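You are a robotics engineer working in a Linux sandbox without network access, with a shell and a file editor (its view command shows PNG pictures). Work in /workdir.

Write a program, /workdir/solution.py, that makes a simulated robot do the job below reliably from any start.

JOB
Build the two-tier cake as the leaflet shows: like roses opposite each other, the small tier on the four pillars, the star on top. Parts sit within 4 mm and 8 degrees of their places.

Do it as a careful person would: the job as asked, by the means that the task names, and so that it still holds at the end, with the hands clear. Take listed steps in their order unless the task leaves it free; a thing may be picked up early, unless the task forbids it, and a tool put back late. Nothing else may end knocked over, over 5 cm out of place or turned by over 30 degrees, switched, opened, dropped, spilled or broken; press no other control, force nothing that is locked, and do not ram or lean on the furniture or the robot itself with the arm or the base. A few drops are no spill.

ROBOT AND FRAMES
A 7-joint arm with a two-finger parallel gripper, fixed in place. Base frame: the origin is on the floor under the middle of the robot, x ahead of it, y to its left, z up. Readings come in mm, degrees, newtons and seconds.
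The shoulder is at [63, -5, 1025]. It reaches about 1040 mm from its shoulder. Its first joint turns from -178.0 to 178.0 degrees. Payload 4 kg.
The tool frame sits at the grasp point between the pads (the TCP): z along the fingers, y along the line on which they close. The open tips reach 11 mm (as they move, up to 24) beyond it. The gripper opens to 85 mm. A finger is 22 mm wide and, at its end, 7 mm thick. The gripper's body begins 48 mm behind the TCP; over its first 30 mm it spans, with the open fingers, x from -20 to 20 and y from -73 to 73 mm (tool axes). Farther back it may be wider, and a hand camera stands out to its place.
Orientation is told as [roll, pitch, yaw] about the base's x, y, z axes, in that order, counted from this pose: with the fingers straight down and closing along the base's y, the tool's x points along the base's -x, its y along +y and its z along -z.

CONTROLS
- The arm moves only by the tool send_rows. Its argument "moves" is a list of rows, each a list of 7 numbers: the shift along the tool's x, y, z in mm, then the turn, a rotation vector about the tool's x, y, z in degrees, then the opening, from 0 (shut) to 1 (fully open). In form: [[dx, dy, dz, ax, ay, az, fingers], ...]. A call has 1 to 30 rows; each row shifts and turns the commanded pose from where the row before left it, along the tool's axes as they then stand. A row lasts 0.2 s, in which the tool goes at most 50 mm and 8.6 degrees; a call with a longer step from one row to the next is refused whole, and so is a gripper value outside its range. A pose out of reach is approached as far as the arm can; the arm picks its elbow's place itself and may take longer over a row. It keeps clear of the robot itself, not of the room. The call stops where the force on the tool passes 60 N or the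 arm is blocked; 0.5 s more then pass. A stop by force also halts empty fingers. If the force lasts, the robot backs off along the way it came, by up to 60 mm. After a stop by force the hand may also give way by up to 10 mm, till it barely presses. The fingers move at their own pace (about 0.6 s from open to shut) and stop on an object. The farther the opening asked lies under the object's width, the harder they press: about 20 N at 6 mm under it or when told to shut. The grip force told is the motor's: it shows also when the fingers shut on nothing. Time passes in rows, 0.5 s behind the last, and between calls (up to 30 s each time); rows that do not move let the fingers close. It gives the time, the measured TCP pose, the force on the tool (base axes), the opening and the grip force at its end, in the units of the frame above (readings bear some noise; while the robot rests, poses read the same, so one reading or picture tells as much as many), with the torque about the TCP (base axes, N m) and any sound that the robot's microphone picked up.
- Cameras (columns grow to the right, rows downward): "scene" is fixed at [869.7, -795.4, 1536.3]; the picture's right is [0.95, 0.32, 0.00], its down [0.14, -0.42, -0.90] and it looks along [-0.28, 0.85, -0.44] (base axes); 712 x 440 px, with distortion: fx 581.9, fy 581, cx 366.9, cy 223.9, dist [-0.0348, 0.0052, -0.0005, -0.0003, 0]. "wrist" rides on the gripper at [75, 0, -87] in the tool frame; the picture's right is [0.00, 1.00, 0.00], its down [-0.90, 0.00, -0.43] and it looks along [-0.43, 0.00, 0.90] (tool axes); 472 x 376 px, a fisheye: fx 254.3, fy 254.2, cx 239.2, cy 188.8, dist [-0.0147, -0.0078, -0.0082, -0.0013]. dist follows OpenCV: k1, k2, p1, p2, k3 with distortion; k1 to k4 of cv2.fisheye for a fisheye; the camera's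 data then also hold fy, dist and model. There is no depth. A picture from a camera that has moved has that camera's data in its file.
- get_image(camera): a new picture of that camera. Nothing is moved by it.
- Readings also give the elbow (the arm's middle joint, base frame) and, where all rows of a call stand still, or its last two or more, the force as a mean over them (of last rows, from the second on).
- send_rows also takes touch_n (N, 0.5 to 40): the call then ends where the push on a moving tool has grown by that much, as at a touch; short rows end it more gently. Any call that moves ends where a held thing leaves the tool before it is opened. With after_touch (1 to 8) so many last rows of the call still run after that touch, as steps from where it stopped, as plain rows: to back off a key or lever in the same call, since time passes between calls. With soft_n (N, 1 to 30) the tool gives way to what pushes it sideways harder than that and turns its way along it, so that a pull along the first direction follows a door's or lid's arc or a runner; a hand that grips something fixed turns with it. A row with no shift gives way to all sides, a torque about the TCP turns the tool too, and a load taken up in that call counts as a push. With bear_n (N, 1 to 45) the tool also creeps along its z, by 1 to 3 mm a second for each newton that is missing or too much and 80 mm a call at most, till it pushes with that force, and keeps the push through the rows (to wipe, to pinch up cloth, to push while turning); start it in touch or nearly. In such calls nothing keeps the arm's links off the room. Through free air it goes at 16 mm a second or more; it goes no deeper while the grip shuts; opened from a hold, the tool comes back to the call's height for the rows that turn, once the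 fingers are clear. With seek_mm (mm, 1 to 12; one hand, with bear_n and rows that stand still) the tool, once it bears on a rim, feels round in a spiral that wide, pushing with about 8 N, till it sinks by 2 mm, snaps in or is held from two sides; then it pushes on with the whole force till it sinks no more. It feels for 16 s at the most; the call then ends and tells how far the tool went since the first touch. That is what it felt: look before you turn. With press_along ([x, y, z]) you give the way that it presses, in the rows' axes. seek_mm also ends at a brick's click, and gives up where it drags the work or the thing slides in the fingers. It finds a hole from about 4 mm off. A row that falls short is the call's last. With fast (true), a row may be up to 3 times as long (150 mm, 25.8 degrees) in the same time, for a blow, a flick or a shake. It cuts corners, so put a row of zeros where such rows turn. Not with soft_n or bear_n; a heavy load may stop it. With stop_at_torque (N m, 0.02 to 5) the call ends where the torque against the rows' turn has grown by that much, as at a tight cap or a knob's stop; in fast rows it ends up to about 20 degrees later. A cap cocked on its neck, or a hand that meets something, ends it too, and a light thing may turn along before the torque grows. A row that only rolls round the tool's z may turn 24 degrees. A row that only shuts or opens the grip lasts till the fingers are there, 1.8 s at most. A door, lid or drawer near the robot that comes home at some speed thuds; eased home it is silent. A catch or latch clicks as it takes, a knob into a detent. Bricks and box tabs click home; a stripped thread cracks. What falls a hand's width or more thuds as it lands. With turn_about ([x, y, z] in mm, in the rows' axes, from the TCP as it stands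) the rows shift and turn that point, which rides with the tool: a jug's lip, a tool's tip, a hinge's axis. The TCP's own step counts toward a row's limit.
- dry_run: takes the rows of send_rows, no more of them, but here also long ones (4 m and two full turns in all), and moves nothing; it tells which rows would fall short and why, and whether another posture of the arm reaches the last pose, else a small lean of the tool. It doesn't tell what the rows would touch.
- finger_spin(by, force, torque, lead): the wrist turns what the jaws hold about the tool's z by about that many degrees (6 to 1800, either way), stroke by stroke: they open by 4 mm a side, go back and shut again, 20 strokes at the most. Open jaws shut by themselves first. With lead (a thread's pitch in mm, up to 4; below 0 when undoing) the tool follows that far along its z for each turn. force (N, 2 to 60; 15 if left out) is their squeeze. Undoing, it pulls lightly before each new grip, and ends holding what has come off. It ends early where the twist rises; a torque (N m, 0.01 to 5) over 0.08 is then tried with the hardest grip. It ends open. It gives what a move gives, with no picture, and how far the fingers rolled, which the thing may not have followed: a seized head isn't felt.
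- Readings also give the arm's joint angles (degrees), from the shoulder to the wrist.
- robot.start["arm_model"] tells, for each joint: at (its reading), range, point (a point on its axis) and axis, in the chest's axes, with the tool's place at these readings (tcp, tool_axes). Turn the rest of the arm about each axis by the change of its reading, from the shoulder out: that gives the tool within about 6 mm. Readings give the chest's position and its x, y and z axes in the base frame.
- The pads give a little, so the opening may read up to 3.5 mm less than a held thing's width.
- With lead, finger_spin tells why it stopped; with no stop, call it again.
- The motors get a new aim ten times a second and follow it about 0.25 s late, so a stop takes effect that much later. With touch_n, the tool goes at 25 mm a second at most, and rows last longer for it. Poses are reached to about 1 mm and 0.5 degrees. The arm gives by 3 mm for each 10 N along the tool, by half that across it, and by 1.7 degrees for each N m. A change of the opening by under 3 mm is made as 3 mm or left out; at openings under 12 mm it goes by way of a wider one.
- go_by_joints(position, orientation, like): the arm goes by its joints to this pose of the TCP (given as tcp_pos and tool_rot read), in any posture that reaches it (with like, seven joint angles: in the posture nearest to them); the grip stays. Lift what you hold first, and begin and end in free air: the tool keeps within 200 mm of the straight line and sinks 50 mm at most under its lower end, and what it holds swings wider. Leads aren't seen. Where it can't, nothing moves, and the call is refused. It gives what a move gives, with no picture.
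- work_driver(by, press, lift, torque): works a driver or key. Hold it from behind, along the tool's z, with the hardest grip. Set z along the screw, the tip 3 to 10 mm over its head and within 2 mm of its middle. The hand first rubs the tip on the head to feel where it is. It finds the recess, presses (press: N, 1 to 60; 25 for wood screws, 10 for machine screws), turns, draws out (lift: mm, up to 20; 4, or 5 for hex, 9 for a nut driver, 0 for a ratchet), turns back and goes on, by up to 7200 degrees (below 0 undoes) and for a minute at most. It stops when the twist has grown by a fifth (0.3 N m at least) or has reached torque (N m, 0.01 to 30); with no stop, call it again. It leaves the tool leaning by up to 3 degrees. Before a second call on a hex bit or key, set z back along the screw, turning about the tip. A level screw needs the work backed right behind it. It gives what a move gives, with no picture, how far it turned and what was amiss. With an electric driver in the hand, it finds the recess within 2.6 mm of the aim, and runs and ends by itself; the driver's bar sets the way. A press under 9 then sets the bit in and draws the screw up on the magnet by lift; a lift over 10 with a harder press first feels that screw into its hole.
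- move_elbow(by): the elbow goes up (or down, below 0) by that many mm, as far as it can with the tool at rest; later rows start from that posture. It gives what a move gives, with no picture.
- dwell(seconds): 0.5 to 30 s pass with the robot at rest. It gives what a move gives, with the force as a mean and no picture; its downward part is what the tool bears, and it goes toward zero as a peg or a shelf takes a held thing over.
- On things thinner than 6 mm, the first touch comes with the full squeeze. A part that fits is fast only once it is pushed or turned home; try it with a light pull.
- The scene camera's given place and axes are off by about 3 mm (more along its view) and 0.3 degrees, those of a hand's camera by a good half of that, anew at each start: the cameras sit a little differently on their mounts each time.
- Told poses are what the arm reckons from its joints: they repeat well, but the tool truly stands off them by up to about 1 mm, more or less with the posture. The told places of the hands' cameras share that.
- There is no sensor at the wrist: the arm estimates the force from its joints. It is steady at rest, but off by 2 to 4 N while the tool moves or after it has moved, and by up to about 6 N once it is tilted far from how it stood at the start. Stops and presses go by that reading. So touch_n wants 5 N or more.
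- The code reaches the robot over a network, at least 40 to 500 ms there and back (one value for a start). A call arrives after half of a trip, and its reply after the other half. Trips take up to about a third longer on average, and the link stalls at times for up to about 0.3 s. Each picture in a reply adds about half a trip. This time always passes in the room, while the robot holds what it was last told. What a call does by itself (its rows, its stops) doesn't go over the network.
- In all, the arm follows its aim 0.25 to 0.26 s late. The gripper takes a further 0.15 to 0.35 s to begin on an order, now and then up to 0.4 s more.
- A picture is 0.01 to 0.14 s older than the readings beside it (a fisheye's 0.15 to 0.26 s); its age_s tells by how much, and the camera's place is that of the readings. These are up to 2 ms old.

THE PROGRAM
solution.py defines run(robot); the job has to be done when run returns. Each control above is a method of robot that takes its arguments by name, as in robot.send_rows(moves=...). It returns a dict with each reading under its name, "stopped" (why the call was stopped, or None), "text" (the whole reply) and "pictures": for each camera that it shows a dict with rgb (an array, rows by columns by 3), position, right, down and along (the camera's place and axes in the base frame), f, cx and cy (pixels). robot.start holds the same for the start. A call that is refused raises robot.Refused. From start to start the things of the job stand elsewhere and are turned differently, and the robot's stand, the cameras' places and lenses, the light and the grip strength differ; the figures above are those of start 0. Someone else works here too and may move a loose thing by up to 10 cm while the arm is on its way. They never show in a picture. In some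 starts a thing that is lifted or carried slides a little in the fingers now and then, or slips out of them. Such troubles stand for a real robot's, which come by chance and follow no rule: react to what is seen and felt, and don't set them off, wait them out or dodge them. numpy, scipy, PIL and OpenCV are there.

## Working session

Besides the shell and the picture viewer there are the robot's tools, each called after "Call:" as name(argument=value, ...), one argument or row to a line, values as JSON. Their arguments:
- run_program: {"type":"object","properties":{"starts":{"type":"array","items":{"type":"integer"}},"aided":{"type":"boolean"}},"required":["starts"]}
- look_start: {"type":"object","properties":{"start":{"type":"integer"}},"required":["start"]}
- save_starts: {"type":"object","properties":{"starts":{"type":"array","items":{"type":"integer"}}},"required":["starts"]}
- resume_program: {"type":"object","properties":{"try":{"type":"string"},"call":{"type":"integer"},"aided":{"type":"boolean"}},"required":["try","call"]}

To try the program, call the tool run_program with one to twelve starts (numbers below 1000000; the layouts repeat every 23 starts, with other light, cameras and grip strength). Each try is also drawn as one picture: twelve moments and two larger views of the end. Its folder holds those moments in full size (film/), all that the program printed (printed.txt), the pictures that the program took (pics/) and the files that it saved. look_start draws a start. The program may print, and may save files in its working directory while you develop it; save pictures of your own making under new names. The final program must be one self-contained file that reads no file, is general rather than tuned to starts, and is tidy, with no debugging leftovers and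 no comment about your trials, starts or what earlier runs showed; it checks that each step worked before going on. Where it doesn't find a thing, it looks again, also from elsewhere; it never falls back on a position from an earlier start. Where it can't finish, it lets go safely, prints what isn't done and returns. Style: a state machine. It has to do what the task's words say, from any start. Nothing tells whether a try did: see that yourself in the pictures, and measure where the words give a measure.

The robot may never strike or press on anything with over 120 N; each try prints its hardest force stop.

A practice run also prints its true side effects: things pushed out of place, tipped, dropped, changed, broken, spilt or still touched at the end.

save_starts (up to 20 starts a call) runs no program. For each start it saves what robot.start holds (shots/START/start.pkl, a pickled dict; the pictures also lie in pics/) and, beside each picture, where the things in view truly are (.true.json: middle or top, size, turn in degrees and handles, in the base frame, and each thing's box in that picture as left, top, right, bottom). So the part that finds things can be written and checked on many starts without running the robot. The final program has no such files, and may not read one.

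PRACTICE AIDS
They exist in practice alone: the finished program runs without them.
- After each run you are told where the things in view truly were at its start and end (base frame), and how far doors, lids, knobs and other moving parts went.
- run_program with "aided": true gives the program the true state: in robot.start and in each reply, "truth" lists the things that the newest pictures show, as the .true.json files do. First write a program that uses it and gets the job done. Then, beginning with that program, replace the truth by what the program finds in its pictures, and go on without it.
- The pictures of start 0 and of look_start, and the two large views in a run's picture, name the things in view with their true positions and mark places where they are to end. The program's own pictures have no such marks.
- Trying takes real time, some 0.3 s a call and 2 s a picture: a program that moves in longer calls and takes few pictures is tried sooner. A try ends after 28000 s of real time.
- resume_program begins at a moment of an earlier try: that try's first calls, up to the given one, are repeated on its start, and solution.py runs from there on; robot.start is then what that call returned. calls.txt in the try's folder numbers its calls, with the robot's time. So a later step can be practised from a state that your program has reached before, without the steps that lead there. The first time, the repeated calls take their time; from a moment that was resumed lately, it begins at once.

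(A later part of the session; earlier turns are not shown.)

```bash
cd /workdir && wc -l src/*.py dev/*.py && cat mk.sh && cat src/a_head.py src/b_cam.py src/c_model.py
```

```text
   180 src/a_head.py
    82 src/b_cam.py
   173 src/c_model.py
   100 src/d_arm.py
   261 src/e_see.py
   328 src/f_parts.py
   448 src/g_plan.py
   462 src/h_job.py
     4 src/z_run.py
    38 dev/hooks.py
    28 dev/run.py
     1 dev/skip.py
    39 dev/survey.py
    16 dev/x0.py
    23 dev/x1.py
    29 dev/x2.py
  2212 total
#!/bin/bash
# usage: mk.sh [extra files]  -> solution.py (and lib.py for offline use)
cd /workdir; cat src/[a-w]_*.py > lib.py; cat lib.py "$@" > solution.py; python3 -m py_compile solution.py
"""Builds the two-tier cake of the leaflet: roses, pillars, small tier, star.

Lengths are in mm, angles in degrees, places in the robot's base frame unless noted.
"""
import enum
import functools
import itertools
from collections import namedtuple

import cv2
import numpy as np
from scipy import ndimage
from scipy.optimize import least_squares
from scipy.spatial.transform import Rotation

# --------------------------------------------------------------------------------------
# Dimensions of the kit and of the hand
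# --------------------------------------------------------------------------------------
COUNTER_HEIGHT = 850.0          # nominal; measured anew from the large tier
CAKE_HEIGHT, CAKE_RADIUS, BOARD_RADIUS = 82.0, 101.0, 125.0
ROSE_HOLES = [(78.0, 0), (0, 78.0), (-78.0, 0), (0, -78.0)]
PILLAR_HOLES = [(46.7, 46.7), (-46.7, 46.7), (-46.7, -46.7), (46.7, -46.7)]
ROSE_HOLE, PILLAR_HOLE, PLATE_HOLE, STAR_HOLE = 6.9, 12.1, 10.3, 7.5    # diameters

# The bench frame has its origin on the counter under the star's socket in the rack,
# x along the rack, away from the cakes, and y towards the wall.
RACK_HEIGHT, SOCKET_DEPTH = 30.0, 25.0
RACK_OUTLINE = (-130.0, 130.0, -82.0, 21.0)
RACK_ROSE_SOCKETS = [(-90.0, -60.0), (-30.0, -60.0), (30.0, -60.0), (90.0, -60.0)]
RACK_PILLAR_SOCKETS = [(-112.0, 0), (-60.0, 0), (60.0, 0), (112.0, 0)]
COUNTER_FRONT, COUNTER_END = -124.0, -665.0
LEAFLET_WIDTH, LEAFLET_LENGTH, LEAFLET_LEAN = 420.0, 303.0, 29.0

# A part's own origin is the point by which it is gripped; its axis runs to its tip.
ROSE_TIP, ROSE_BASE, ROSE_MIDDLE, ROSE_TOP, ROSE_RADIUS = 40.0, 9.5, 1.5, -9.0, 13.0
PILLAR_TIP, PILLAR_BASE, PILLAR_CAP, PILLAR_TOP, PILLAR_RADIUS = 106.0, 36.0, -12.0, -24.0, 11.0
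STAR_TIP, STAR_RADIUS, STAR_THICKNESS = 72.0, 26.0, 6.0
PLATE_RADIUS, PLATE_THICKNESS, STAND_HEIGHT, STAND_RADIUS = 82.0, 4.0, 45.0, 36.0
TIER_RADIUS, TIER_HEIGHT = 50.0, 52.0

FULL_OPENING, FINGER_WIDTH = 85.0, 22.0
SPARE_OPENING = 11.0            # how much wider than a part the fingers come and go
APPROACH, HOVER = 45.0, 20.0    # the last straight way to a part; a tip's height over its hole
MAST, MAST_RADIUS, LINK_RADIUS = np.array([-61.0, 174.0]), 30.0, 52.0    # on the robot's stand

X, Y, Z = np.eye(3)
FINGERS_DOWN = np.diag([-1.0, 1.0, -1.0])


class Trouble(Exception):
    """A step did not work; the state machine decides how to go on."""


# --------------------------------------------------------------------------------------
# Geometry
# --------------------------------------------------------------------------------------
def unit(v):
    v = np.asarray(v, float)
    return v / np.maximum(np.linalg.norm(v, axis=-1, keepdims=True), 1e-9)


def length(v):
    return np.linalg.norm(v, axis=-1)


def dot(a, b):
    return np.sum(a * b, axis=-1)


def sin(angle):
    return np.sin(np.radians(angle))


def cos(angle):
    return np.cos(np.radians(angle))


def angle_between(a, b):
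    return np.degrees(np.arccos(np.clip(dot(unit(a), unit(b)), -1, 1)))


def heading(angle):
    """The level direction at that angle from the base's x."""
    return np.stack([cos(angle), sin(angle), np.zeros_like(angle, float)], -1)


def bearing(v):
    return np.degrees(np.arctan2(v[..., 1], v[..., 0]))


def wrap(angle, period=360.0):
    return (angle + period / 2) % period - period / 2


def turn(axis, angle):
    return Rotation.from_rotvec(unit(axis) * np.asarray(angle, float)[..., None],
                                degrees=True).as_matrix()


def axes(z, x):
    """The rotation with that z axis whose x axis is nearest to x."""
    z = unit(z)
    x = unit(x - z * dot(x, z)[..., None])
    z = np.broadcast_to(z, x.shape)
    return np.stack([x, np.cross(z, x), z], -1)


def tilting(start, end):
    """The shortest rotation that takes the direction start to end."""
    return turn(np.cross(start, end) + 1e-9 * X, angle_between(start, end))


def to_segment(point, start, end):
    share = np.clip(dot(point - start, end - start) / (dot(end - start, end - start) + 1e-9), 0, 1)
    return length(start + share[..., None] * (end - start) - point)


def ring(radius, count=24):
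    return radius * heading(np.arange(count) * 360.0 / count)


def flat(points):
    """Points of a plane as points in space."""
    return np.pad(np.asarray(points, float), ((0, 0), (0, 1)))


class Pose(namedtuple("Pose", "p R")):
    """A place and a rotation."""

    def apply(self, points):
        return np.asarray(points, float) @ self.R.T + self.p

    def local(self, points):
        return (np.asarray(points, float) - self.p) @ self.R

    def times(self, other):
        return Pose(self.apply(other.p), self.R @ other.R)

    def inverse(self):
        return Pose(-self.p @ self.R, self.R.T)

    def shifted(self, by):
        return Pose(self.p + by, self.R)

    def turned(self, axis, angle, about):
        rotation = turn(axis, angle)
        return Pose(about + rotation @ (self.p - about), rotation @ self.R)

    def gap(self, other):
        """Distance and angle to another pose."""
        angle = Rotation.from_matrix(self.R.T @ other.R).magnitude()
        return length(other.p - self.p), np.degrees(angle)

    @property
    def yaw(self):
        return bearing(self.R[:, 0])

    @property
    def axis(self):
        return self.R[:, 2]


def level_pose(x, y, z, yaw):
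    return Pose(np.array([x, y, z], float), turn(Z, yaw))


def stacked(poses):
    return np.array([pose.p for pose in poses]), np.array([pose.R for pose in poses])


def line(start, goal, step=8.0, swing=4.0):
    """Poses along the straight way from start (left out) to goal."""
    distance, angle = start.gap(goal)
    count = int(max(1, np.ceil(distance / step), np.ceil(angle / swing)))
    shares = np.arange(1, count + 1)[:, None] / count
    whole = Rotation.from_matrix(start.R.T @ goal.R).as_rotvec()
    rotations = start.R @ Rotation.from_rotvec(shares * whole).as_matrix()
    return [Pose(p, R) for p, R in zip(start.p + shares * (goal.p - start.p), rotations)]


# --------------------------------------------------------------------------------------
# The wrist camera
# --------------------------------------------------------------------------------------
class View:
    """A fisheye picture. mount is the shared, calibrated error of the camera's seat."""

    def __init__(self, picture, tool, opening, mount):
        self.rgb = np.asarray(picture["rgb"], np.float32)
        self.tool, self.opening, self.mount = tool, opening, mount
        left, _, right = np.linalg.svd(
            np.column_stack([picture["right"], picture["down"], picture["along"]]))
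        self.told = Pose(np.array(picture["position"], float), left @ right)
        self.focal = np.array([picture["f"], picture["fy"]], float)
        self.centre = np.array([picture["cx"], picture["cy"]], float)
        self.lens = np.r_[np.asarray(picture["dist"], float)[::-1], 1.0]
        self.tints = {}

    @property
    def pose(self):
        error = Rotation.from_rotvec(self.mount[3:], degrees=True).as_matrix()
        return self.told.times(Pose(self.mount[:3], error))

    @property
    def eye(self):
        return self.told.apply(self.mount[:3])

    def project(self, points):
        q = self.pose.local(points)
        off_axis = np.maximum(np.hypot(q[..., 0], q[..., 1]), 1e-9)
        angle = np.arctan2(off_axis, q[..., 2])
        bent = angle * np.polyval(self.lens, np.minimum(angle, 1.2) ** 2)
        return q[..., :2] * (bent / off_axis)[..., None] * self.focal + self.centre

    def ray(self, pixels):
        offset = (np.asarray(pixels, float) - self.centre) / self.focal
        bent = angle = np.maximum(length(offset), 1e-9)
        for _ in range(10):
            angle = bent / np.polyval(self.lens, np.minimum(angle, 1.2) ** 2)
        return np.concatenate([offset * (np.sin(angle) / bent)[..., None],
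                               np.cos(angle)[..., None]], -1) @ self.pose.R.T

    def on_plane(self, pixels, point, normal=Z):
        rays = self.ray(pixels)
        return self.eye + rays * (dot(point - self.eye, normal) / dot(rays, normal))[..., None]

    def sample(self, image, points):
        """The image's values where these points show."""
        pixels = self.project(points).astype(np.float32)
        rows = np.resize(pixels, (-(-pixels.size // 2048), 1024, 2))
        values = cv2.remap(image, rows, None, cv2.INTER_LINEAR)
        values = values.reshape((-1,) + image.shape[2:])[:pixels.size // 2]
        return values.reshape(pixels.shape[:-1] + image.shape[2:])

    @property
    def unhidden(self):
        """1 where the picture shows the room, 0 on the hand and beyond the lens's rim."""
        if not hasattr(self, "_unhidden"):
            mask = np.zeros(self.rgb.shape[:2], np.float32)
            cv2.circle(mask, tuple(int(c) for c in self.centre), int(0.99 * self.focal[0]), 1.0, -1)
            mask[:2] = mask[-2:] = mask[:, :2] = mask[:, -2:] = 0
            for corners in finger_solids(self.opening):
                pixels = self.project(self.tool.apply(corners)).round().astype(np.int32)
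                cv2.fillConvexPoly(mask, cv2.convexHull(pixels), 0.0)
            self._unhidden = cv2.erode(mask, np.ones((3, 3), np.uint8))
        return self._unhidden

    def sees(self, points):
        return self.sample(self.unhidden, points) > 0.99

    def scale(self, point):
        """Pixels for each mm at that point."""
        return self.focal[0] / length(point - self.eye)


def intersect(eyes, rays):
    """The point nearest to all rays, and its largest distance from one."""
    eyes, rays = np.asarray(eyes), np.asarray(rays)
    across = np.eye(3) - rays[:, :, None] * rays[:, None, :]
    point = np.linalg.lstsq(across.sum(0), np.einsum("nij,nj->i", across, eyes), rcond=None)[0]
    return point, length(np.einsum("nij,nj->ni", across, point - eyes)).max()


# --------------------------------------------------------------------------------------
# Shapes of the hand and of the obstacles
# --------------------------------------------------------------------------------------
def finger_tip(opening):
    """How far the fingertips reach beyond the TCP."""
    return np.sqrt(57.0 ** 2 - (opening / 2 - 5.5) ** 2) - 32.0


def finger_sections(opening):
    """The links of the finger at +y: (half width along x, outline in y and z)."""
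    pad, tip = opening / 2, finger_tip(opening)
    elbow = (np.interp(opening, [0, 40, 85], [63, 68, 73]),
             np.interp(opening, [0, 40, 85], [-59, -75, -90]))
    return [
        (11.0, [(pad, tip), (pad + 7, tip), (pad + 7, tip - 38), (pad, tip - 38)]),
        (8.5, [(pad + 7, tip - 7), (pad + 13.5, tip - 7), (pad + 13.5, tip - 38),
               (pad + 7, tip - 38)]),
        (15.0, [(pad + 2, tip - 38), (pad + 14, tip - 37), (pad + 32, tip - 45),
                (pad + 33, tip - 56), (pad + 2, tip - 56)]),
        (19.5, [(pad + 2, tip - 56), (pad + 35, tip - 55), (elbow[0], elbow[1] + 4),
                (elbow[0] - 2, elbow[1] - 8), (30, -95), (8, -85)]),
    ]


def finger_solids(opening):
    """The corners of the convex pieces of both fingers and the palm, in the tool frame."""
    solids = [np.array(list(itertools.product((-12, 12), (-30, 30), (-48, -90))), float)]
    for (half, outline), side in itertools.product(finger_sections(opening), (-1, 1)):
        solids.append(np.array([(x, side * y, z) for x in (-half, half) for y, z in outline]))
    return solids


@functools.lru_cache(maxsize=64)
def hand_spheres(opening):
    """Rows of x, y, z and radius that cover the hand, its cameras and the last link."""
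    spheres = []
    for (half, outline), side in itertools.product(finger_sections(opening), (-1, 1)):
        for a, b in zip(outline, outline[1:] + outline[:1]):
            count = int(np.ceil(length(np.subtract(b, a)) / (9 if half < 12 else 14)))
            spheres += [(x, side * y, z, 0) for y, z in np.linspace(a, b, count, endpoint=False)
                        for x in (-half, 0, half)]
    spheres += [(0, y, -68, 21) for y in (-20, 0, 20)]
    spheres += [(0, 0, z, 39) for z in range(-105, -170, -16)]
    spheres += [(0, 0, z, 47) for z in range(-190, -330, -24)]
    spheres += [(x, y, z, 1) for x in (-56, -43, -30) for y in (-17, 0, 17)
                for z in (-80, -93, -106, -120)]
    spheres += [(80, y, -100, 21) for y in (-8, 8)] + [(52, 0, -118, 14)]
    spheres += [(x, y, -150, 20) for x in (45, 62) for y in (-30, -10, 10, 30)]
    return np.array(spheres, float)


class Box:
    def __init__(self, frame, xs, ys, zs):
        spans = np.array([xs, ys, zs], float)
        self.frame = Pose(frame.apply(spans.mean(1)), frame.R)
        self.half = np.abs(spans[:, 1] - spans[:, 0]) / 2

    def distance(self, points):
        beyond = np.abs(self.frame.local(points)) - self.half
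        return length(np.maximum(beyond, 0)) + np.minimum(beyond.max(-1), 0)


class Cylinder:
    def __init__(self, point, axis, radius, start, end):
        self.middle = point + axis * (start + end) / 2
        self.axis, self.radius, self.half = axis, radius, abs(end - start) / 2

    def distance(self, points):
        offset = points - self.middle
        along = offset @ self.axis
        out = np.sqrt(np.maximum(dot(offset, offset) - along ** 2, 0)) - self.radius
        up = np.abs(along) - self.half
        return np.hypot(np.maximum(out, 0), np.maximum(up, 0)) + np.minimum(np.maximum(out, up), 0)


def clearance(solids, places, rotations, spheres):
    """For each tool pose, the least gap between the spheres and the solids."""
    points = spheres[:, :3] @ np.swapaxes(rotations, 1, 2) + places[:, None]
    reach = (length(spheres[:, :3]) + spheres[:, 3]).max()
    least = np.full(len(places), 100.0)
    for solid in solids:
        near = (solid.distance(places) < reach + least) & (least > -5)
        if near.any():
            gaps = (solid.distance(points[near]) - spheres[:, 3]).min(1)
            least[near] = np.minimum(least[near], gaps)
    return least


# --------------------------------------------------------------------------------------
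# The arm's reach
# --------------------------------------------------------------------------------------
class Kinematics:
    """The arm as ball joint, hinge and ball joint, passing in front of the mast or behind it.

    The elbow swivels up to that far from its top; the joints keep spare degrees from their ends."""

    FLANGE = np.diag([-1.0, -1.0, 1.0])

    def __init__(self, start, swivel=45.0, spare=4.0, behind=False):
        model = start["arm_model"]
        points = np.array(model["point"], float) + start["chest position"]
        self.shoulder = np.array([points[0, 0], points[0, 1], points[1, 2]])
        self.upper, self.fore = length(points[3] - points[1]), length(points[5] - points[3])
        self.hand = length(np.add(model["tcp"], start["chest position"]) - points[5])
        self.limit = np.array(model["range"], float)[:, 1] - [0, 0, 0, 0, 6, 0, 3]
        self.swivels = np.arange(-swivel, swivel + 1, 15.0 if spare else 6.0)
        self.spare, self.behind = spare, behind

    def postures(self, places, rotations):
        """For each pose and swivel: the joint angles, and the room left at each of the limits."""
        wrist = (places - self.hand * rotations[:, :, 2])[:, None]
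        span = length(wrist - self.shoulder)[..., None]
        along = (wrist - self.shoulder) / span
        up = unit(Z - along * along[..., 2:])
        near = np.clip((self.upper ** 2 + span ** 2 - self.fore ** 2) / (2 * self.upper * span),
                       -1, 1)
        swivel = self.swivels[None, :, None]
        upper = near * along + np.sqrt(1 - near ** 2) * (
            cos(swivel) * up + sin(swivel) * np.cross(along, up))
        elbow = self.shoulder + self.upper * upper
        fore = unit(wrist - elbow)
        hinge = unit(np.cross(upper, fore))
        frame = np.stack([np.cross(hinge, fore), hinge, fore], -1)
        m = np.swapaxes(frame, -1, -2) @ (rotations @ self.FLANGE)[:, None]

        forward = np.where(self.behind | (dot(np.cross(Z, upper), hinge) > -1e-9), 1, -1)
        q1 = bearing(upper * forward[..., None])
        side = heading(q1 + 90)
        joints = np.stack([
            q1, angle_between(upper, Z) * forward,
            -np.degrees(np.arctan2(dot(np.cross(side, hinge), upper), dot(side, hinge))),
            angle_between(upper, fore), -bearing(m[..., :2, 2]),
            np.degrees(np.arccos(np.clip(m[..., 2, 2], -1, 1))),
            -np.degrees(np.arctan2(m[..., 2, 1], -m[..., 2, 0]))], -1)

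        chain = np.array(np.broadcast_arrays(
            self.shoulder, elbow, wrist, wrist + 0.6 * (places[:, None] - wrist)))[..., :2]
        winding = wrap(np.diff(bearing(chain - MAST), axis=0)).sum(0)
        from_mast = to_segment(MAST, chain[:-1], chain[1:]).min(0) - MAST_RADIUS - LINK_RADIUS
        from_base = to_segment(self.shoulder[:2], chain[2], chain[3]) - 2 * LINK_RADIUS
        from_mast = np.where((winding < -60) == self.behind, from_mast, -150 - from_mast)
        if self.behind:
            joints[..., 0] %= 360
        return joints, np.concatenate([self.limit - np.abs(joints), np.stack([
            joints[..., 3] - 10, joints[..., 5] - 8, from_mast / 3, from_base / 3], -1)], -1) - self.spare

    def solve(self, places, rotations):
        """Joint angles for each pose, and their strain: about 0 at ease, inf out of reach."""
        joints, room = self.postures(places, rotations)
        strain = np.exp(-np.maximum(room, 0) / 8).sum(-1) + (self.swivels / 45) ** 2
        strain[room.min(-1) < 0] = np.inf
        best, rows = strain.argmin(1), np.arange(len(places))
        return joints[rows, best], strain[rows, best]

    def strain(self, poses):
        return self.solve(*stacked(poses))[1]

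    def margins(self, places, rotations):
        """For each pose, the room left at the nearest limit; below 0 it is out of reach."""
        return self.postures(places, rotations)[1].min(-1).max(-1)

    def tools(self, joints):
        """The tool's places and rotations at these joint angles."""
        places, rotations = self.shoulder, np.eye(3)
        for axis, angles, link in zip((Z, Y, -Z, Y, -Z, Y, -Z), np.transpose(joints),
                                      (0, self.upper, 0, self.fore, 0, self.hand, 0)):
            rotations = rotations @ turn(axis, angles)
            places = places + link * rotations[..., 2]
        return places, rotations @ self.FLANGE

    def outward(self, point):
        return unit((point - self.shoulder) * [1, 1, 0])
```

```bash
cd /workdir && cat src/d_arm.py && cat dev/hooks.py dev/skip.py dev/run.py src/z_run.py
```

```text
# --------------------------------------------------------------------------------------
# Moving the arm
# --------------------------------------------------------------------------------------
class Arm:
    """The robot in absolute poses: pose is the measured one, aim the commanded one."""

    def __init__(self, robot):
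        self.robot = robot
        self.kinematics = Kinematics(robot.start)
        self.mount = np.zeros(6)
        self.read(robot.start)
        self.aim = self.pose
        self.asked = min(self.opening, FULL_OPENING)
        self.camera = self.pose.inverse().times(
            View(robot.start["pictures"]["wrist"], self.pose, self.opening, self.mount).told)

    def read(self, reply):
        rotation = Rotation.from_euler("xyz", reply["tool_rot"], degrees=True).as_matrix()
        self.pose = Pose(np.array(reply["tcp_pos"], float), rotation @ FINGERS_DOWN)
        self.opening, self.squeeze = reply["grip_width"], reply["grip_force"]
        self.force = np.array(reply["ft_force"], float)
        self.joints = np.array(reply["joint angles"], float)
        self.stopped = reply.get("stopped")

    def rows(self, path):
        result = []
        for before, after in zip([self.aim] + path, path):
            step = before.inverse().times(after)
            swing = Rotation.from_matrix(step.R).as_rotvec(degrees=True)
            result.append([float(v) for v in (*step.p, *swing, self.asked / FULL_OPENING)])
        return result

    def follow(self, path, **guard):
        """Goes through the poses, a row each. False if the arm was stopped or fell short."""
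        path = path + path[-1:]
        for first in range(0, len(path), 30):
            piece = path[first:first + 30]
            self.read(self.robot.send_rows(moves=self.rows(piece), **guard))
            self.aim = piece[-1]
            distance, angle = self.pose.gap(self.aim)
            if self.stopped or distance > 6 or angle > 3:
                self.aim = self.pose
                return False
        return True

    def straight(self, goal, step=20.0, swing=6.0, **guard):
        return self.follow(line(self.aim, goal, step, swing), **guard)

    def glide(self, path, step=45.0, swing=8.0):
        """Follows a finely sampled path with a soft start and end."""
        gaps = np.array([a.gap(b) for a, b in zip([self.aim] + path, path)])
        effort = np.r_[0, np.cumsum(np.maximum(gaps[:, 0] / step, gaps[:, 1] / swing) + 1e-6)]
        count = int(np.ceil(effort[-1])) + 3
        speeds = np.minimum(np.minimum(np.arange(1, count + 1), np.arange(count, 0, -1)) / 3, 1)
        poses, result = [self.aim] + path, []
        for mark in np.interp(np.cumsum(speeds) / speeds.sum() * effort[-1], effort,
                              np.arange(len(poses))):
            index = min(int(mark), len(path) - 1)
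            step_between = poses[index].inverse().times(poses[index + 1])
            share = mark - index
            swing_between = Rotation.from_matrix(step_between.R).as_rotvec()
            result.append(poses[index].times(Pose(
                share * step_between.p, Rotation.from_rotvec(share * swing_between).as_matrix())))
        return self.follow(result)

    def reaches(self, path):
        """Asks the robot whether it can follow the path from its present posture."""
        picks = np.unique(np.linspace(0, len(path) - 1, min(len(path), 28)).round().astype(int))
        reply = self.robot.dry_run(moves=self.rows([path[i] for i in picks]))
        return "fall short" not in reply["text"]

    def jump(self, goal, like):
        """Changes the posture; for free air only."""
        orientation = Rotation.from_matrix(goal.R @ FINGERS_DOWN).as_euler("xyz", degrees=True)
        try:
            self.read(self.robot.go_by_joints(position=goal.p.tolist(), like=[float(v) for v in like],
                                              orientation=orientation.tolist()))
        except self.robot.Refused:
            return False
        arrived = not self.stopped and self.pose.gap(goal)[0] < 6
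        self.aim = goal if arrived else self.pose
        return arrived

    def hop(self, joints):
        return self.jump(Pose(*self.kinematics.tools(joints)), joints)

    def grip(self, opening):
        self.asked = float(np.clip(opening, 0, FULL_OPENING))
        self.read(self.robot.send_rows(moves=self.rows([self.aim])))

    def rest(self):
        self.read(self.robot.dwell(seconds=0.5))

    def look(self):
        picture = self.robot.get_image(camera="wrist")["pictures"]["wrist"]
        view = View(picture, self.pose, self.opening, self.mount)
        view.tool = view.told.times(self.camera.inverse())
        return view




# ===== development hooks =====
import pickle as _pk
np.set_printoptions(precision=1, suppress=True, linewidth=200)
_LOG = []
_STATE = {'call': 0, 'truth': None, 'tag': ''}
class _Spy:
    def __init__(s, robot): s._r = robot; s.start = robot.start; s.Refused = robot.Refused
    def __getattr__(s, name):
        f = getattr(s._r, name)
        def call(**k):
            _STATE['call'] += 1
            o = f(**k)
            if 'truth' in o: _STATE['truth'] = o['truth']
            if name == 'dry_run':
                if 'fall short' in o['text']: print('   dry:', o['text'][:260])
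            elif name != 'get_image':
                _STATE['last'] = {a: b for a, b in o.items() if a not in ('pictures', 'truth')}
                _CALLS.append('%d %s n=%s %s t=%s p=%s r=%s F=%s T=%s w=%s g=%s j=%s %s %s' % (_STATE['call'], name, len(k.get('moves', [])), {a: b for a, b in k.items() if a != 'moves'}, o.get('time_s'), o.get('tcp_pos'), o.get('tool_rot'), o.get('ft_force'), o.get('ft_torque'), o.get('grip_width'), o.get('grip_force'), o.get('joint angles'), o.get('stopped'), [l for l in o['text'].split('\n') if l.split(':')[0] not in _STD]))
                extra = [l for l in o['text'].split('\n') if l.split(':')[0] not in _STD and 'joints allow' not in l and 'mean force' not in l and not l.startswith('stopped')]
                if o.get('stopped') or extra: print('   call', _STATE['call'], (o.get('stopped') or '')[:70], extra, o.get('ft_force'))
            return o
        return call
_CALLS = []
_STD = ('time_s', 'tcp_pos', 'tool_rot', 'ft_force', 'ft_torque', 'grip_width', 'grip_force', 'joint angles', 'elbow', 'chest position', 'chest axes')
_look = Arm.look
def _spy_look(self):
    v = _look(self)
    import inspect
    v.tag = _STATE['tag'] or '/'.join(f.function for f in inspect.stack()[1:4][::-1])
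    v.n = len(_LOG)
    _LOG.append(dict(tag=v.tag, call=_STATE['call'], rgb=v.rgb.astype(np.uint8), told=tuple(v.told), tool=tuple(v.tool), opening=v.opening, focal=v.focal, centre=v.centre, lens=v.lens, mount=self.mount.copy(), truth=_STATE['truth'], last=_STATE.get('last'), hold=(lambda l: l and tuple(l.hold))(getattr(_STATE.get('job'),'load',None)), step=(lambda x: x and x.name)(getattr(_STATE.get('job'),'step',None))))
    return v
Arm.look = _spy_look
def _save():
    _pk.dump(_LOG, open('views.pkl', 'wb'))
    open('moves.txt', 'w').write('\n'.join(_CALLS))
_SKIP=("back pink rose","left yellow rose","right yellow rose","front pink rose")
import time as _time, traceback as _tb
_SKIP = globals().get('_SKIP', ())
def _wrap(name):
    f = getattr(Job, name)
    def g(self):
        t = _time.process_time(); c = _STATE['call']; n = len(_LOG); r = None
        try:
            r = f(self); return r
        finally:
            l = self.load; x = ''
            if l is not None: x = 'hold %s ax %s w %s' % (l.hold.p, l.hold.axis.round(2).tolist(), self.arm.opening)
            if name in ('find',) and self.target in self.parts: p = self.parts[self.target].pose; x = '%s tilt %.0f' % (self.bench.local(p.p), angle_between(p.axis, -Z))
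            _NOTES.append('%s/%s c%d v%d-%d cpu%.0f t%s %s' % (self.step.name if self.step else '', name, c, n, len(_LOG), _time.process_time() - t, (_STATE.get('last') or {}).get('time_s'), x))
    setattr(Job, name, g)
_NOTES = []
for _s in State:
    if hasattr(Job, _s.name.lower()): _wrap(_s.name.lower())
_print = print
def print(*a):
    _NOTES.append('      ' + ' '.join(map(str, a))); _print(*a)
def run(robot):
    job = Job(_Spy(robot)); _STATE['job'] = job
    for s in _SKIP: STEPS.remove([x for x in STEPS if x.name == s][0])
    try: job.run()
    except Exception: print(_tb.format_exc()[-1500:])
    finally:
        _save(); open('notes.txt', 'w').write('\n'.join(_NOTES) + '\n')
        _pk.dump(dict(cake=job.cake and tuple(job.cake), bench=job.bench and tuple(job.bench), tier=job.tier and tuple(job.tier), mount=job.arm.mount), open('job.pkl', 'wb'))


def run(robot):
    Job(robot).run()
```

```bash
cd /workdir && cat src/h_job.py
```

```text
# --------------------------------------------------------------------------------------
# The job
# --------------------------------------------------------------------------------------
State = enum.Enum("State", "SURVEY CHOOSE FIND PICK LAY INSERT CHECK REACH_TIER LIFT_TIER SET_TIER "
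                           "SEAT_TIER RECOVER FINISH DONE")
Step = namedtuple("Step", "name kind colour hole")
Part = namedtuple("Part", "kind colour pose")

# The leaflet's steps. Holes count as in CAKE_HOLES; the star's plane holds the yellow roses.
STEPS = [Step("back pink rose", ROSE, "pink", 1), Step("left yellow rose", ROSE, "yellow", 2),
         Step("right yellow rose", ROSE, "yellow", 0), Step("front pink rose", ROSE, "pink", 3),
         Step("back left pillar", PILLAR, None, 5), Step("back right pillar", PILLAR, None, 4),
         Step("front left pillar", PILLAR, None, 6), Step("front right pillar", PILLAR, None, 7),
         Step("small tier", TIER, None, None), Step("star", STAR, None, None)]
SEATED = {ROSE: ROSE_TIP - ROSE_BASE, PILLAR: PILLAR_TIP - PILLAR_BASE, STAR: 40.0}
GUIDED = {ROSE: 20.0, PILLAR: 66.0, STAR: 25.0}      # how deep a tip goes while it is held
HOLE_SIZE = {ROSE: ROSE_HOLE, PILLAR: PILLAR_HOLE, STAR: STAR_HOLE}
PILLAR_HEIGHT = PILLAR_BASE - PILLAR_CAP
CLEAR_OUTLINE, FAINT_OUTLINE = 0.33, 0.22


class Job:
    def __init__(self, robot):
        self.arm = Arm(robot)
        self.planner = Planner(self.arm)
        self.things = self.planner.things
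        self.cake = self.bench = self.tier = None
        self.parts = {}                     # the loose parts by name
        self.names = (f"part {number}" for number in itertools.count())
        self.done, self.tries = [], {}
        self.step = self.target = self.load = self.places = self.carry = None

    def run(self):
        state = State.SURVEY
        while state is not State.DONE:
            try:
                state = getattr(self, state.name.lower())()
            except Trouble as trouble:
                print(f"{self.step.name if self.step else 'survey'}: {trouble}")
                state = State.FINISH if state is State.RECOVER else State.RECOVER

    # ---- looking ------------------------------------------------------------------------
    def look_from(self, eye, target):
        """A view of the target from about there, as a list that is empty if there is none."""
        pose = self.planner.viewpoint(eye, target, self.load)
        if pose is None:
            return []
        self.planner.travel(pose, self.load)
        return [self.arm.look()]

    def look_round(self, target, height, radius, count, first=0.0):
        """Views of the target from a circle above it."""
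        angles = bearing(self.arm.kinematics.outward(target)) + first + np.arange(count) * 360 / count
        return [view for eye in target + height * Z + radius * heading(angles)
                for view in self.look_from(eye, target)]

    def on_counter(self, point):
        x, y, z = self.bench.local(point)
        return COUNTER_END < x < 440 and COUNTER_FRONT < y < 330 and 2 < z < CAKE_HEIGHT + 40

    def beside_cake(self, point):
        return self.on_counter(point) and self.cake.local(point)[0] < -BOARD_RADIUS - 20

    def note(self, part):
        """Enters a loose part, in place of an earlier entry for it."""
        for name, known in list(self.parts.items()):
            if known.kind is part.kind and length(known.pose.p - part.pose.p) < 20:
                self.forget(name)
        name = next(self.names)
        self.parts[name], self.things[name] = part, part.kind.solids(part.pose)
        return name

    def forget(self, name):
        self.parts.pop(name, None)
        self.things.pop(name, None)

    def note_roses(self, views):
        """Enters the loose roses that the views show; returns the names of the well seen ones."""
        seated = [self.hole(step) for step in self.done if step.kind is ROSE]
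        sockets = self.bench.apply(flat(RACK_ROSE_SOCKETS) + (RACK_HEIGHT - SOCKET_DEPTH) * Z)
        for name, (kind, colour, pose) in list(self.parts.items()):
            steep = [view for view in views if angle_between(view.eye - pose.p, Z) < 40
                     and view.sees(pose.p + ring(ROSE_RADIUS, 8)).all()]
            if kind is ROSE and len(steep) > 1 and not any(rose_shows(view, colour, pose)
                                                           for view in steep):
                self.forget(name)
        names, floors = [], self.bench.p[2] + np.array([0.0, RACK_HEIGHT, CAKE_HEIGHT])
        for colour in ("pink", "yellow"):
            for head in find_heads(views, colour, self.on_counter):
                if any(length(head - 12 * Z - hole) < 12 for hole in seated):
                    continue
                pose = lying_rose(views, colour, head, floors)
                for socket in sockets[length(head - ROSE_TIP * Z - sockets) < 7]:
                    pose = upright(ROSE, np.r_[head[:2], socket[2]])
                if pose is not None:
                    names.append(self.note(Part(ROSE, colour, pose)))
        return names

    def hole(self, step):
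        """The mouth of the hole that the step's part goes into."""
        if step.kind is STAR:
            return self.tier.p + TIER_HEIGHT * Z
        return self.cake.apply(CAKE_HOLES[step.hole])

    # ---- states -------------------------------------------------------------------------
    def survey(self):
        """Finds the large tier, calibrates the camera on it and maps the bench."""
        arm, planner = self.arm, self.planner
        self.things["counter"] = [Cylinder(np.zeros(3), Z, 3000, 0, COUNTER_HEIGHT + 160)]
        home, views, cake = planner.home(), [], None
        for angle in (0, 35, -35, 70, -70, 105, -105):
            planner.travel(home.turned(Z, angle, arm.kinematics.shoulder))
            views.append(arm.look())
            cake = find_cake(views[-1], COUNTER_HEIGHT + CAKE_HEIGHT)
            if cake is not None:
                break
        else:
            raise Trouble("the large tier is not in sight")

        outward = arm.kinematics.outward(cake.p)
        for distance, tilt, swing, twist in ((220, 15, 0, 0), (240, 15, 0, 80), (240, 15, 0, -80),
                                             (230, 42, 0, 0), (250, 35, -60, -50), (250, 35, 60, 50)):
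            way = turn(Z, swing) @ outward
            rotation = axes(-Z * cos(tilt) + way * sin(tilt), way) @ turn(Z, twist)
            sight = unit(rotation @ arm.camera.R @ [0, -0.2, 1])
            pose = Pose(cake.p - distance * sight - rotation @ arm.camera.p, rotation)
            if np.isfinite(planner.costs([[pose]], arm.opening, 5, 6)[0]):
                planner.travel(pose)
                views.append(arm.look())
        cake, misfit = calibrate(views, cake)
        if misfit > 1.5:
            raise Trouble("the pictures of the large tier disagree")

        counter = cake.p[2] - CAKE_HEIGHT
        bench = find_rack(views, counter, cake)
        for angle in (-35, -55, 35, 55):
            if bench is None:
                spot = Pose(cake.p, np.eye(3)).turned(Z, angle, arm.kinematics.shoulder).p
                views += self.look_from(spot + 280 * Z, spot)
                bench = find_rack(views, counter, cake)
        if bench is None:
            raise Trouble("the rack is not in sight")
        self.bench, self.cake = bench, nearest_quarter(cake, bench.yaw)
        leaflet = find_leaflet(views, bench, cake)
        if leaflet is None:
            raise Trouble("the leaflet is not in sight")
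        self.things.update(fixtures(bench), cake=cake_solids(cake), leaflet=leaflet_solids(leaflet))
        self.things["rack's load"] = [Box(bench, (-130, 130), (-20, 20), (0, 140))]

        for x, y in ((-90, -70), (100, -70), (100, 130), (-90, 130)):
            views += self.look_from(bench.apply([x, y, 310]), bench.apply([x, 0.8 * y, 0]))
        self.bench = bench = refine_rack(views, bench) or bench
        self.things.update(fixtures(bench))
        del self.things["rack's load"]
        floor = (RACK_HEIGHT - SOCKET_DEPTH) * Z
        for socket in flat(RACK_PILLAR_SOCKETS):
            self.note(Part(PILLAR, None, upright(PILLAR, bench.apply(socket + floor))))
        self.note(Part(STAR, None, upright(STAR, bench.apply(floor), bench.R[:, 0])))
        self.note_roses(views[-4:])
        self.tier = find_tier(views, counter + STAND_HEIGHT, bench.yaw, self.beside_cake)
        if self.tier is not None:
            self.things["small tier"] = TIER.solids(self.tier)
        return State.CHOOSE

    def choose(self):
        """Takes up the leaflet's next step."""
        self.step = next((step for step in STEPS if step not in self.done), None)
        if self.step is None:
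            return State.FINISH
        self.tries[self.step] = self.tries.get(self.step, 0) + 1
        if self.tries[self.step] > 6:
            return State.FINISH
        return State.REACH_TIER if self.step.kind is TIER else State.FIND

    def candidates(self):
        names = [name for name, part in self.parts.items()
                 if (part.kind, part.colour) == (self.step.kind, self.step.colour)]
        return sorted(names, key=lambda name: (name != self.target,
                                               length(self.parts[name].pose.p - self.cake.p)))

    def find(self):
        """Measures the pose of a part for the present step."""
        self.arm.grip(FULL_OPENING)
        if self.step.kind is not ROSE:
            self.target = self.candidates()[0]
            self.look_round(self.parts[self.target].pose.p, 190, 80, 3)
            return State.PICK
        if not self.candidates():
            self.note_roses([view for x, y in itertools.product((-120, 20, 150), (-80, 50, 180))
                             for view in self.look_from(self.bench.apply([x, y, 290]),
                                                        self.bench.apply([x, y, 0]))])
        if not self.candidates():
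            raise Trouble("no such part is in sight")
        name = self.candidates()[0]
        place = self.parts[name].pose.p
        self.forget(name)
        seen = self.note_roses(self.look_round(place, 230, 80, 3, 60.0 * self.tries[self.step]))
        seen = [name for name in seen if name in self.candidates()
                and length(self.parts[name].pose.p - place) < 40]
        if not seen:
            raise Trouble("the part is not where it was")
        self.target = seen[0]
        return State.PICK

    def pick(self):
        """Takes the part: so that it can be inserted, or else so that it can be laid down."""
        arm, planner, name = self.arm, self.planner, self.target
        kind, colour, pose = self.parts[name]
        rolls = np.array([0.0, 180.0]) if kind is STAR else np.arange(0.0, 360.0, 10.0)
        plan = planner.plan_pick(name, pose, TO_INSERT[kind],
                                 lambda load: self.insert_options(load)[1].min(), rolls)
        self.places = None
        if kind in TO_LAY and (plan is None or plan[0] > 2.5 + self.tries[self.step]):
            places = planner.resting_places(name, kind, self.bench)
            other = planner.plan_pick(name, pose, TO_LAY[kind], lambda load: planner.lay_options(
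                name, load, places)[1].min(), rolls)
            if other is not None and (plan is None or other[0] < plan[0]):
                plan, self.places = other, places
        if plan is None:
            raise Trouble("the part can not be reached")
        _, grasp, load = plan

        arm.grip(load.width + SPARE_OPENING)
        planner.travel(grasp.shifted(-APPROACH * grasp.axis))
        view = arm.look()
        if kind is ROSE and not rose_shows(view, colour, pose):
            raise Trouble("the part has moved")
        if not arm.straight(grasp, step=5.0, touch_n=8):
            raise Trouble("the fingers met something")
        arm.grip(0)
        if abs(arm.opening - load.width) > 5:
            raise Trouble(f"the fingers shut to {arm.opening} mm")
        self.load = load
        self.forget(name)
        arm.look()
        arm.straight(grasp.shifted(45 * Z), step=8.0)
        self.check_load()
        arm.look()
        return State.INSERT if self.places is None else State.LAY

    def check_load(self):
        if self.arm.opening < min(self.load.width / 2, self.load.width - 2.5):
            self.load = None
            raise Trouble("the part has left the fingers")

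    def let_go(self):
        """Opens the fingers a little and draws them back."""
        arm, width = self.arm, self.load.width
        arm.grip(width + SPARE_OPENING)
        self.load = None
        arm.look()
        arm.straight(arm.aim.shifted(-APPROACH * arm.aim.axis), step=10.0)

    def lay(self):
        """Lays the part down where it can be taken up better."""
        arm, load = self.arm, self.load
        tools, costs = self.planner.lay_options(self.target, load, self.places)
        tool = tools[costs.argmin()]
        self.planner.travel(tool.shifted(30 * Z), load)
        self.check_load()
        arm.straight(tool, step=5.0, touch_n=6)
        self.let_go()
        self.target = self.note(Part(load.kind, self.step.colour, tool.times(load.hold)))
        return State.CHOOSE

    def insert_options(self, load):
        across = self.cake.R[:, 0] if load.kind is STAR else None
        return self.planner.insert_options(load, self.hole(self.step), GUIDED[load.kind], across)

    def insert(self):
        """Guides the tip into its hole along the line of sight, lowers the part and lets go."""
        arm, step, kind = self.arm, self.step, self.step.kind
        hole = self.hole(step)
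        tools, costs = self.insert_options(self.load)
        tool = tools[(costs + self.planner.detours(tools) / 3).argmin()]
        across = tool.times(self.load.hold).R[:, 0]
        away = (12 if kind is PILLAR else 5) * unit((hole - tool.apply(arm.camera.p)) * [1, 1, 0])
        self.planner.travel(tool.shifted(HOVER * Z + away), self.load)
        for _ in range(4):
            self.check_load()
            view = arm.look()
            part = view.tool.times(self.load.hold)
            hole = dark_spot(view, hole, HOLE_SIZE[kind], 5.0)
            if hole is None:
                raise Trouble("the hole is not where it was")
            if kind is ROSE:
                part = held_rose(view, step.colour, part)
            else:
                ray = held_tip(view, kind, part, hole)
                part = None if ray is None else swung_to(part, kind, view.eye, ray)
            if part is None:
                raise Trouble("the part's tip does not show")
            print('tilt', angle_between(part.axis, -Z).round(1), 'hole', hole - self.hole(step))
            self.load = self.load._replace(hold=view.tool.inverse().times(part))
            tool = upright(kind, hole, across).times(self.load.hold.inverse())
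            if angle_between(part.axis, -Z) < 100 / kind.tip:
                break
            arm.straight(tool.shifted(HOVER * Z + away), step=8.0, swing=3.0)

        tip = part.p + kind.tip * part.axis
        sight, mouth = unit(tip - view.eye), arm.aim.shifted(hole - tip)
        path = line(arm.aim, mouth.shifted(-7 * sight), 5.0)
        path += line(path[-1], mouth.shifted(-1 * Z), 2.5)
        path += line(path[-1], mouth.shifted(-GUIDED[kind] * Z), 4.0)
        arm.follow(path, touch_n=5)
        arm.look()
        print('depth', mouth.p[2] - arm.pose.p[2])
        if mouth.p[2] - arm.pose.p[2] < 0.45 * GUIDED[kind]:
            raise Trouble("the part does not go into its hole")
        self.let_go()
        return State.CHECK

    def check(self):
        """Makes sure that the step's part sits in its place."""
        step = self.step
        seat = upright(step.kind, self.hole(step) - SEATED[step.kind] * Z, self.cake.R[:, 0])
        self.things[step.name] = step.kind.solids(seat)
        views = self.look_round(seat.p, 200, 90, 2, 90.0)
        self.done.append(step)
        return State.CHOOSE

    # ---- the small tier -----------------------------------------------------------------
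    def note_tier(self, pose):
        self.tier, self.things["small tier"] = pose, TIER.solids(pose)

    def enter_gate(self, carry):
        """Takes the posture in which the hand lies level for that carry."""
        self.planner.reset_posture(None)
        self.carry = carry
        for joints in ROUND_THE_MAST * carry.kinematics.behind + [carry.gate]:
            if not self.arm.hop(joints):
                raise Trouble("the arm can not take the posture for the small tier")

    def leave_gate(self):
        """Goes back from a level pose, clear of the plate, to the usual posture."""
        arm, planner, carry = self.arm, self.planner, self.carry
        top = Pose(*carry.kinematics.tools(carry.gate))
        if arm.aim.p[2] < top.p[2] - 60 and arm.aim.gap(top)[1] < 120:
            path = planner.level_route(carry.kinematics, arm.aim, top, arm.opening)
            arm.glide(path or line(arm.aim, arm.aim.shifted(150 * Z)), step=25.0, swing=4.0)
        for joints in ROUND_THE_MAST[::-1] * carry.kinematics.behind:
            arm.hop(joints)
        home = planner.home(self.cake.p)
        arm.jump(home, arm.kinematics.solve(*stacked([home]))[0][0])
        self.carry = None

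    def reach_tier(self):
        """Measures the small tier and brings the level hand beside its plate."""
        arm, planner = self.arm, self.planner
        arm.grip(FULL_OPENING)
        views = self.look_round(self.tier.p + 25 * Z, 210, 40, 3, 60.0 * self.tries[self.step])
        tier = find_tier(views, self.bench.p[2] + STAND_HEIGHT, self.bench.yaw, self.beside_cake)
        if tier is None:
            raise Trouble("the small tier is not where it was")
        self.note_tier(tier)
        self.things["stand"] = [Cylinder(tier.p, Z, STAND_RADIUS + 4, -STAND_HEIGHT, 0)]
        postures = [Kinematics(arm.robot.start, 90.0, 0.0, behind) for behind in (False, True)]
        arm.grip(WEDGE_STAGES[0][0])
        for carry in itertools.islice(planner.carries(postures, tier, self.seat()), 6):
            print(carry.wedge, carry.kinematics.behind, round(carry.seat.yaw))
            self.enter_gate(carry)
            end = carry.wedge.tool(carry.seat, RELEASE_GAP, -1.2)
            onward = [carry.wedge.tool(tier, *stage) for stage in WEDGE_STAGES[::2]]
            onward += carry.way_over[::4] + [end, carry.way_out[0]]
            if (arm.reaches(carry.way_in) and arm.glide(carry.way_in, step=25.0, swing=4.0)
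                    and arm.reaches(onward)):
                return State.LIFT_TIER
            self.leave_gate()
        raise Trouble("the plate can not be reached")

    def seat(self):
        return self.cake.shifted(PILLAR_HEIGHT * Z)

    def lift_tier(self):
        """Wedges the plate between the fingers and lifts the tier off its stand."""
        arm, wedge = self.arm, self.carry.wedge
        seen, score = fit_outline([arm.look()], TIER_SHAPE, self.tier, (3, 3, 1.5, 0.3, 0.3))
        print('side', seen.p - self.tier.p, round(score, 2))
        if score < CLEAR_OUTLINE:
            raise Trouble("the small tier has moved")
        tier = Pose(seen.p, self.tier.R)
        entry = wedge.tool(tier, *WEDGE_STAGES[0]).shifted(-1.5 * wedge.way(tier))
        if not arm.straight(entry, step=4.0, touch_n=8):
            raise Trouble("the fingers met something")
        self.load = wedge.load()
        for stage in WEDGE_STAGES[1:]:
            arm.grip(stage[0])
            arm.straight(wedge.tool(tier, *stage), step=1.5, swing=1.0)
        arm.straight(arm.aim.shifted(TIER_LIFT * Z), step=4.0)
        self.measure_hold(arm.look())
        del self.things["small tier"]
        return State.SET_TIER

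    def measure_hold(self, view):
        """Measures how the tier hangs, counted from the commanded pose."""
        tier, score = fit_outline([view], TIER_SHAPE, self.arm.aim.times(self.load.hold),
                                  (3, 3, 1.5, 4, 4), view.tool)
        print('hold', tier.apply(26 * Z), round(angle_between(tier.axis, Z), 1), round(score, 2), self.arm.squeeze, self.arm.opening)
        if score < CLEAR_OUTLINE:
            raise Trouble("the small tier does not hang in the fingers as it should")
        self.load = self.load._replace(hold=self.arm.aim.inverse().times(tier))

    def set_tier(self):
        """Lowers the plate's far hole over its peg, then tips the plate down onto the others."""
        arm, carry = self.arm, self.carry
        if not arm.glide(carry.way_over, step=12.0, swing=2.0):
            raise Trouble("the arm did not arrive over the pillars")
        for height in (17.0, 0.0):
            view = arm.look()
            self.measure_hold(view)
            cake, score = fit_outline([view], PILLARS_SHAPE, self.cake, (2, 2, 1.5, 0.1, 0.1))
            print('pillars', cake.p - self.cake.p, round(score, 2))
            seat = carry.seat.shifted((cake.p - self.cake.p) * (score > FAINT_OUTLINE))
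            tool = perching_tool(seat, self.load.hold, arm.aim)
            arm.straight(tool.shifted(17.0 * Z), step=3.0, swing=1.0)
        arm.straight(tool, step=1.5)
        arm.look()
        tier, lower = tool.times(self.load.hold), -np.sign(tool.R[2, 1]) * Y
        borne = tier.local(tool.apply(finger_tip(WEDGE_GAP) * Z + self.load.width / 2 * lower)) * [1, 1, 0]
        for opening, share in ((WEDGE_GAP, 0.6), (14.0, 0.3), (RELEASE_GAP, 0.0)):
            arm.grip(opening)
            place = perched(seat, unit(Z + share * (tier.axis - Z))).apply(borne)
            arm.straight(Pose(place - tool.R @ (finger_tip(opening) * Z + opening / 2 * lower), tool.R), step=1.5)
            arm.look()
        self.load = None
        self.note_tier(carry.seat)
        arm.straight(arm.aim.shifted(-2.5 * Z))
        nominal = carry.wedge.tool(carry.seat, RELEASE_GAP, -1.2)
        arm.straight(arm.aim.shifted(carry.way_out[0].p - nominal.p), step=5.0)
        self.leave_gate()
        return State.SEAT_TIER

    def seat_tier(self):
        """Checks that the plate lies on the pillars' caps."""
        arm, seat = self.arm, nearest_quarter(self.seat(), self.tier.yaw)
        arm.grip(FULL_OPENING)
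        views = self.look_round(seat.p + TIER_HEIGHT * Z, 170, 70, 3)
        tier, score = fit_outline(views, TIER_SHAPE, seat.shifted(4 * Z), (4, 4, 5, 4, 4))
        print('seat', tier.p - seat.p, round(angle_between(tier.axis, Z), 1), round(score, 2))
        self.note_tier(Pose(tier.p, seat.R))
        self.done.append(self.step)
        return State.CHOOSE

    def recover(self):
        arm = self.arm
        if self.load is not None:
            return State.FINISH
        if self.step is None:
            return State.FINISH
        if self.carry is not None:
            self.leave_gate()
            return State.CHOOSE
        arm.grip(max(arm.asked, 37))
        arm.straight(arm.aim.shifted(-APPROACH * arm.aim.axis), step=10.0)
        return State.CHOOSE

    def finish(self):
        missing = [step.name for step in STEPS if step not in self.done]
        print("Not done: " + ", ".join(missing) if missing else "The cake is built.")
        return State.DONE
```

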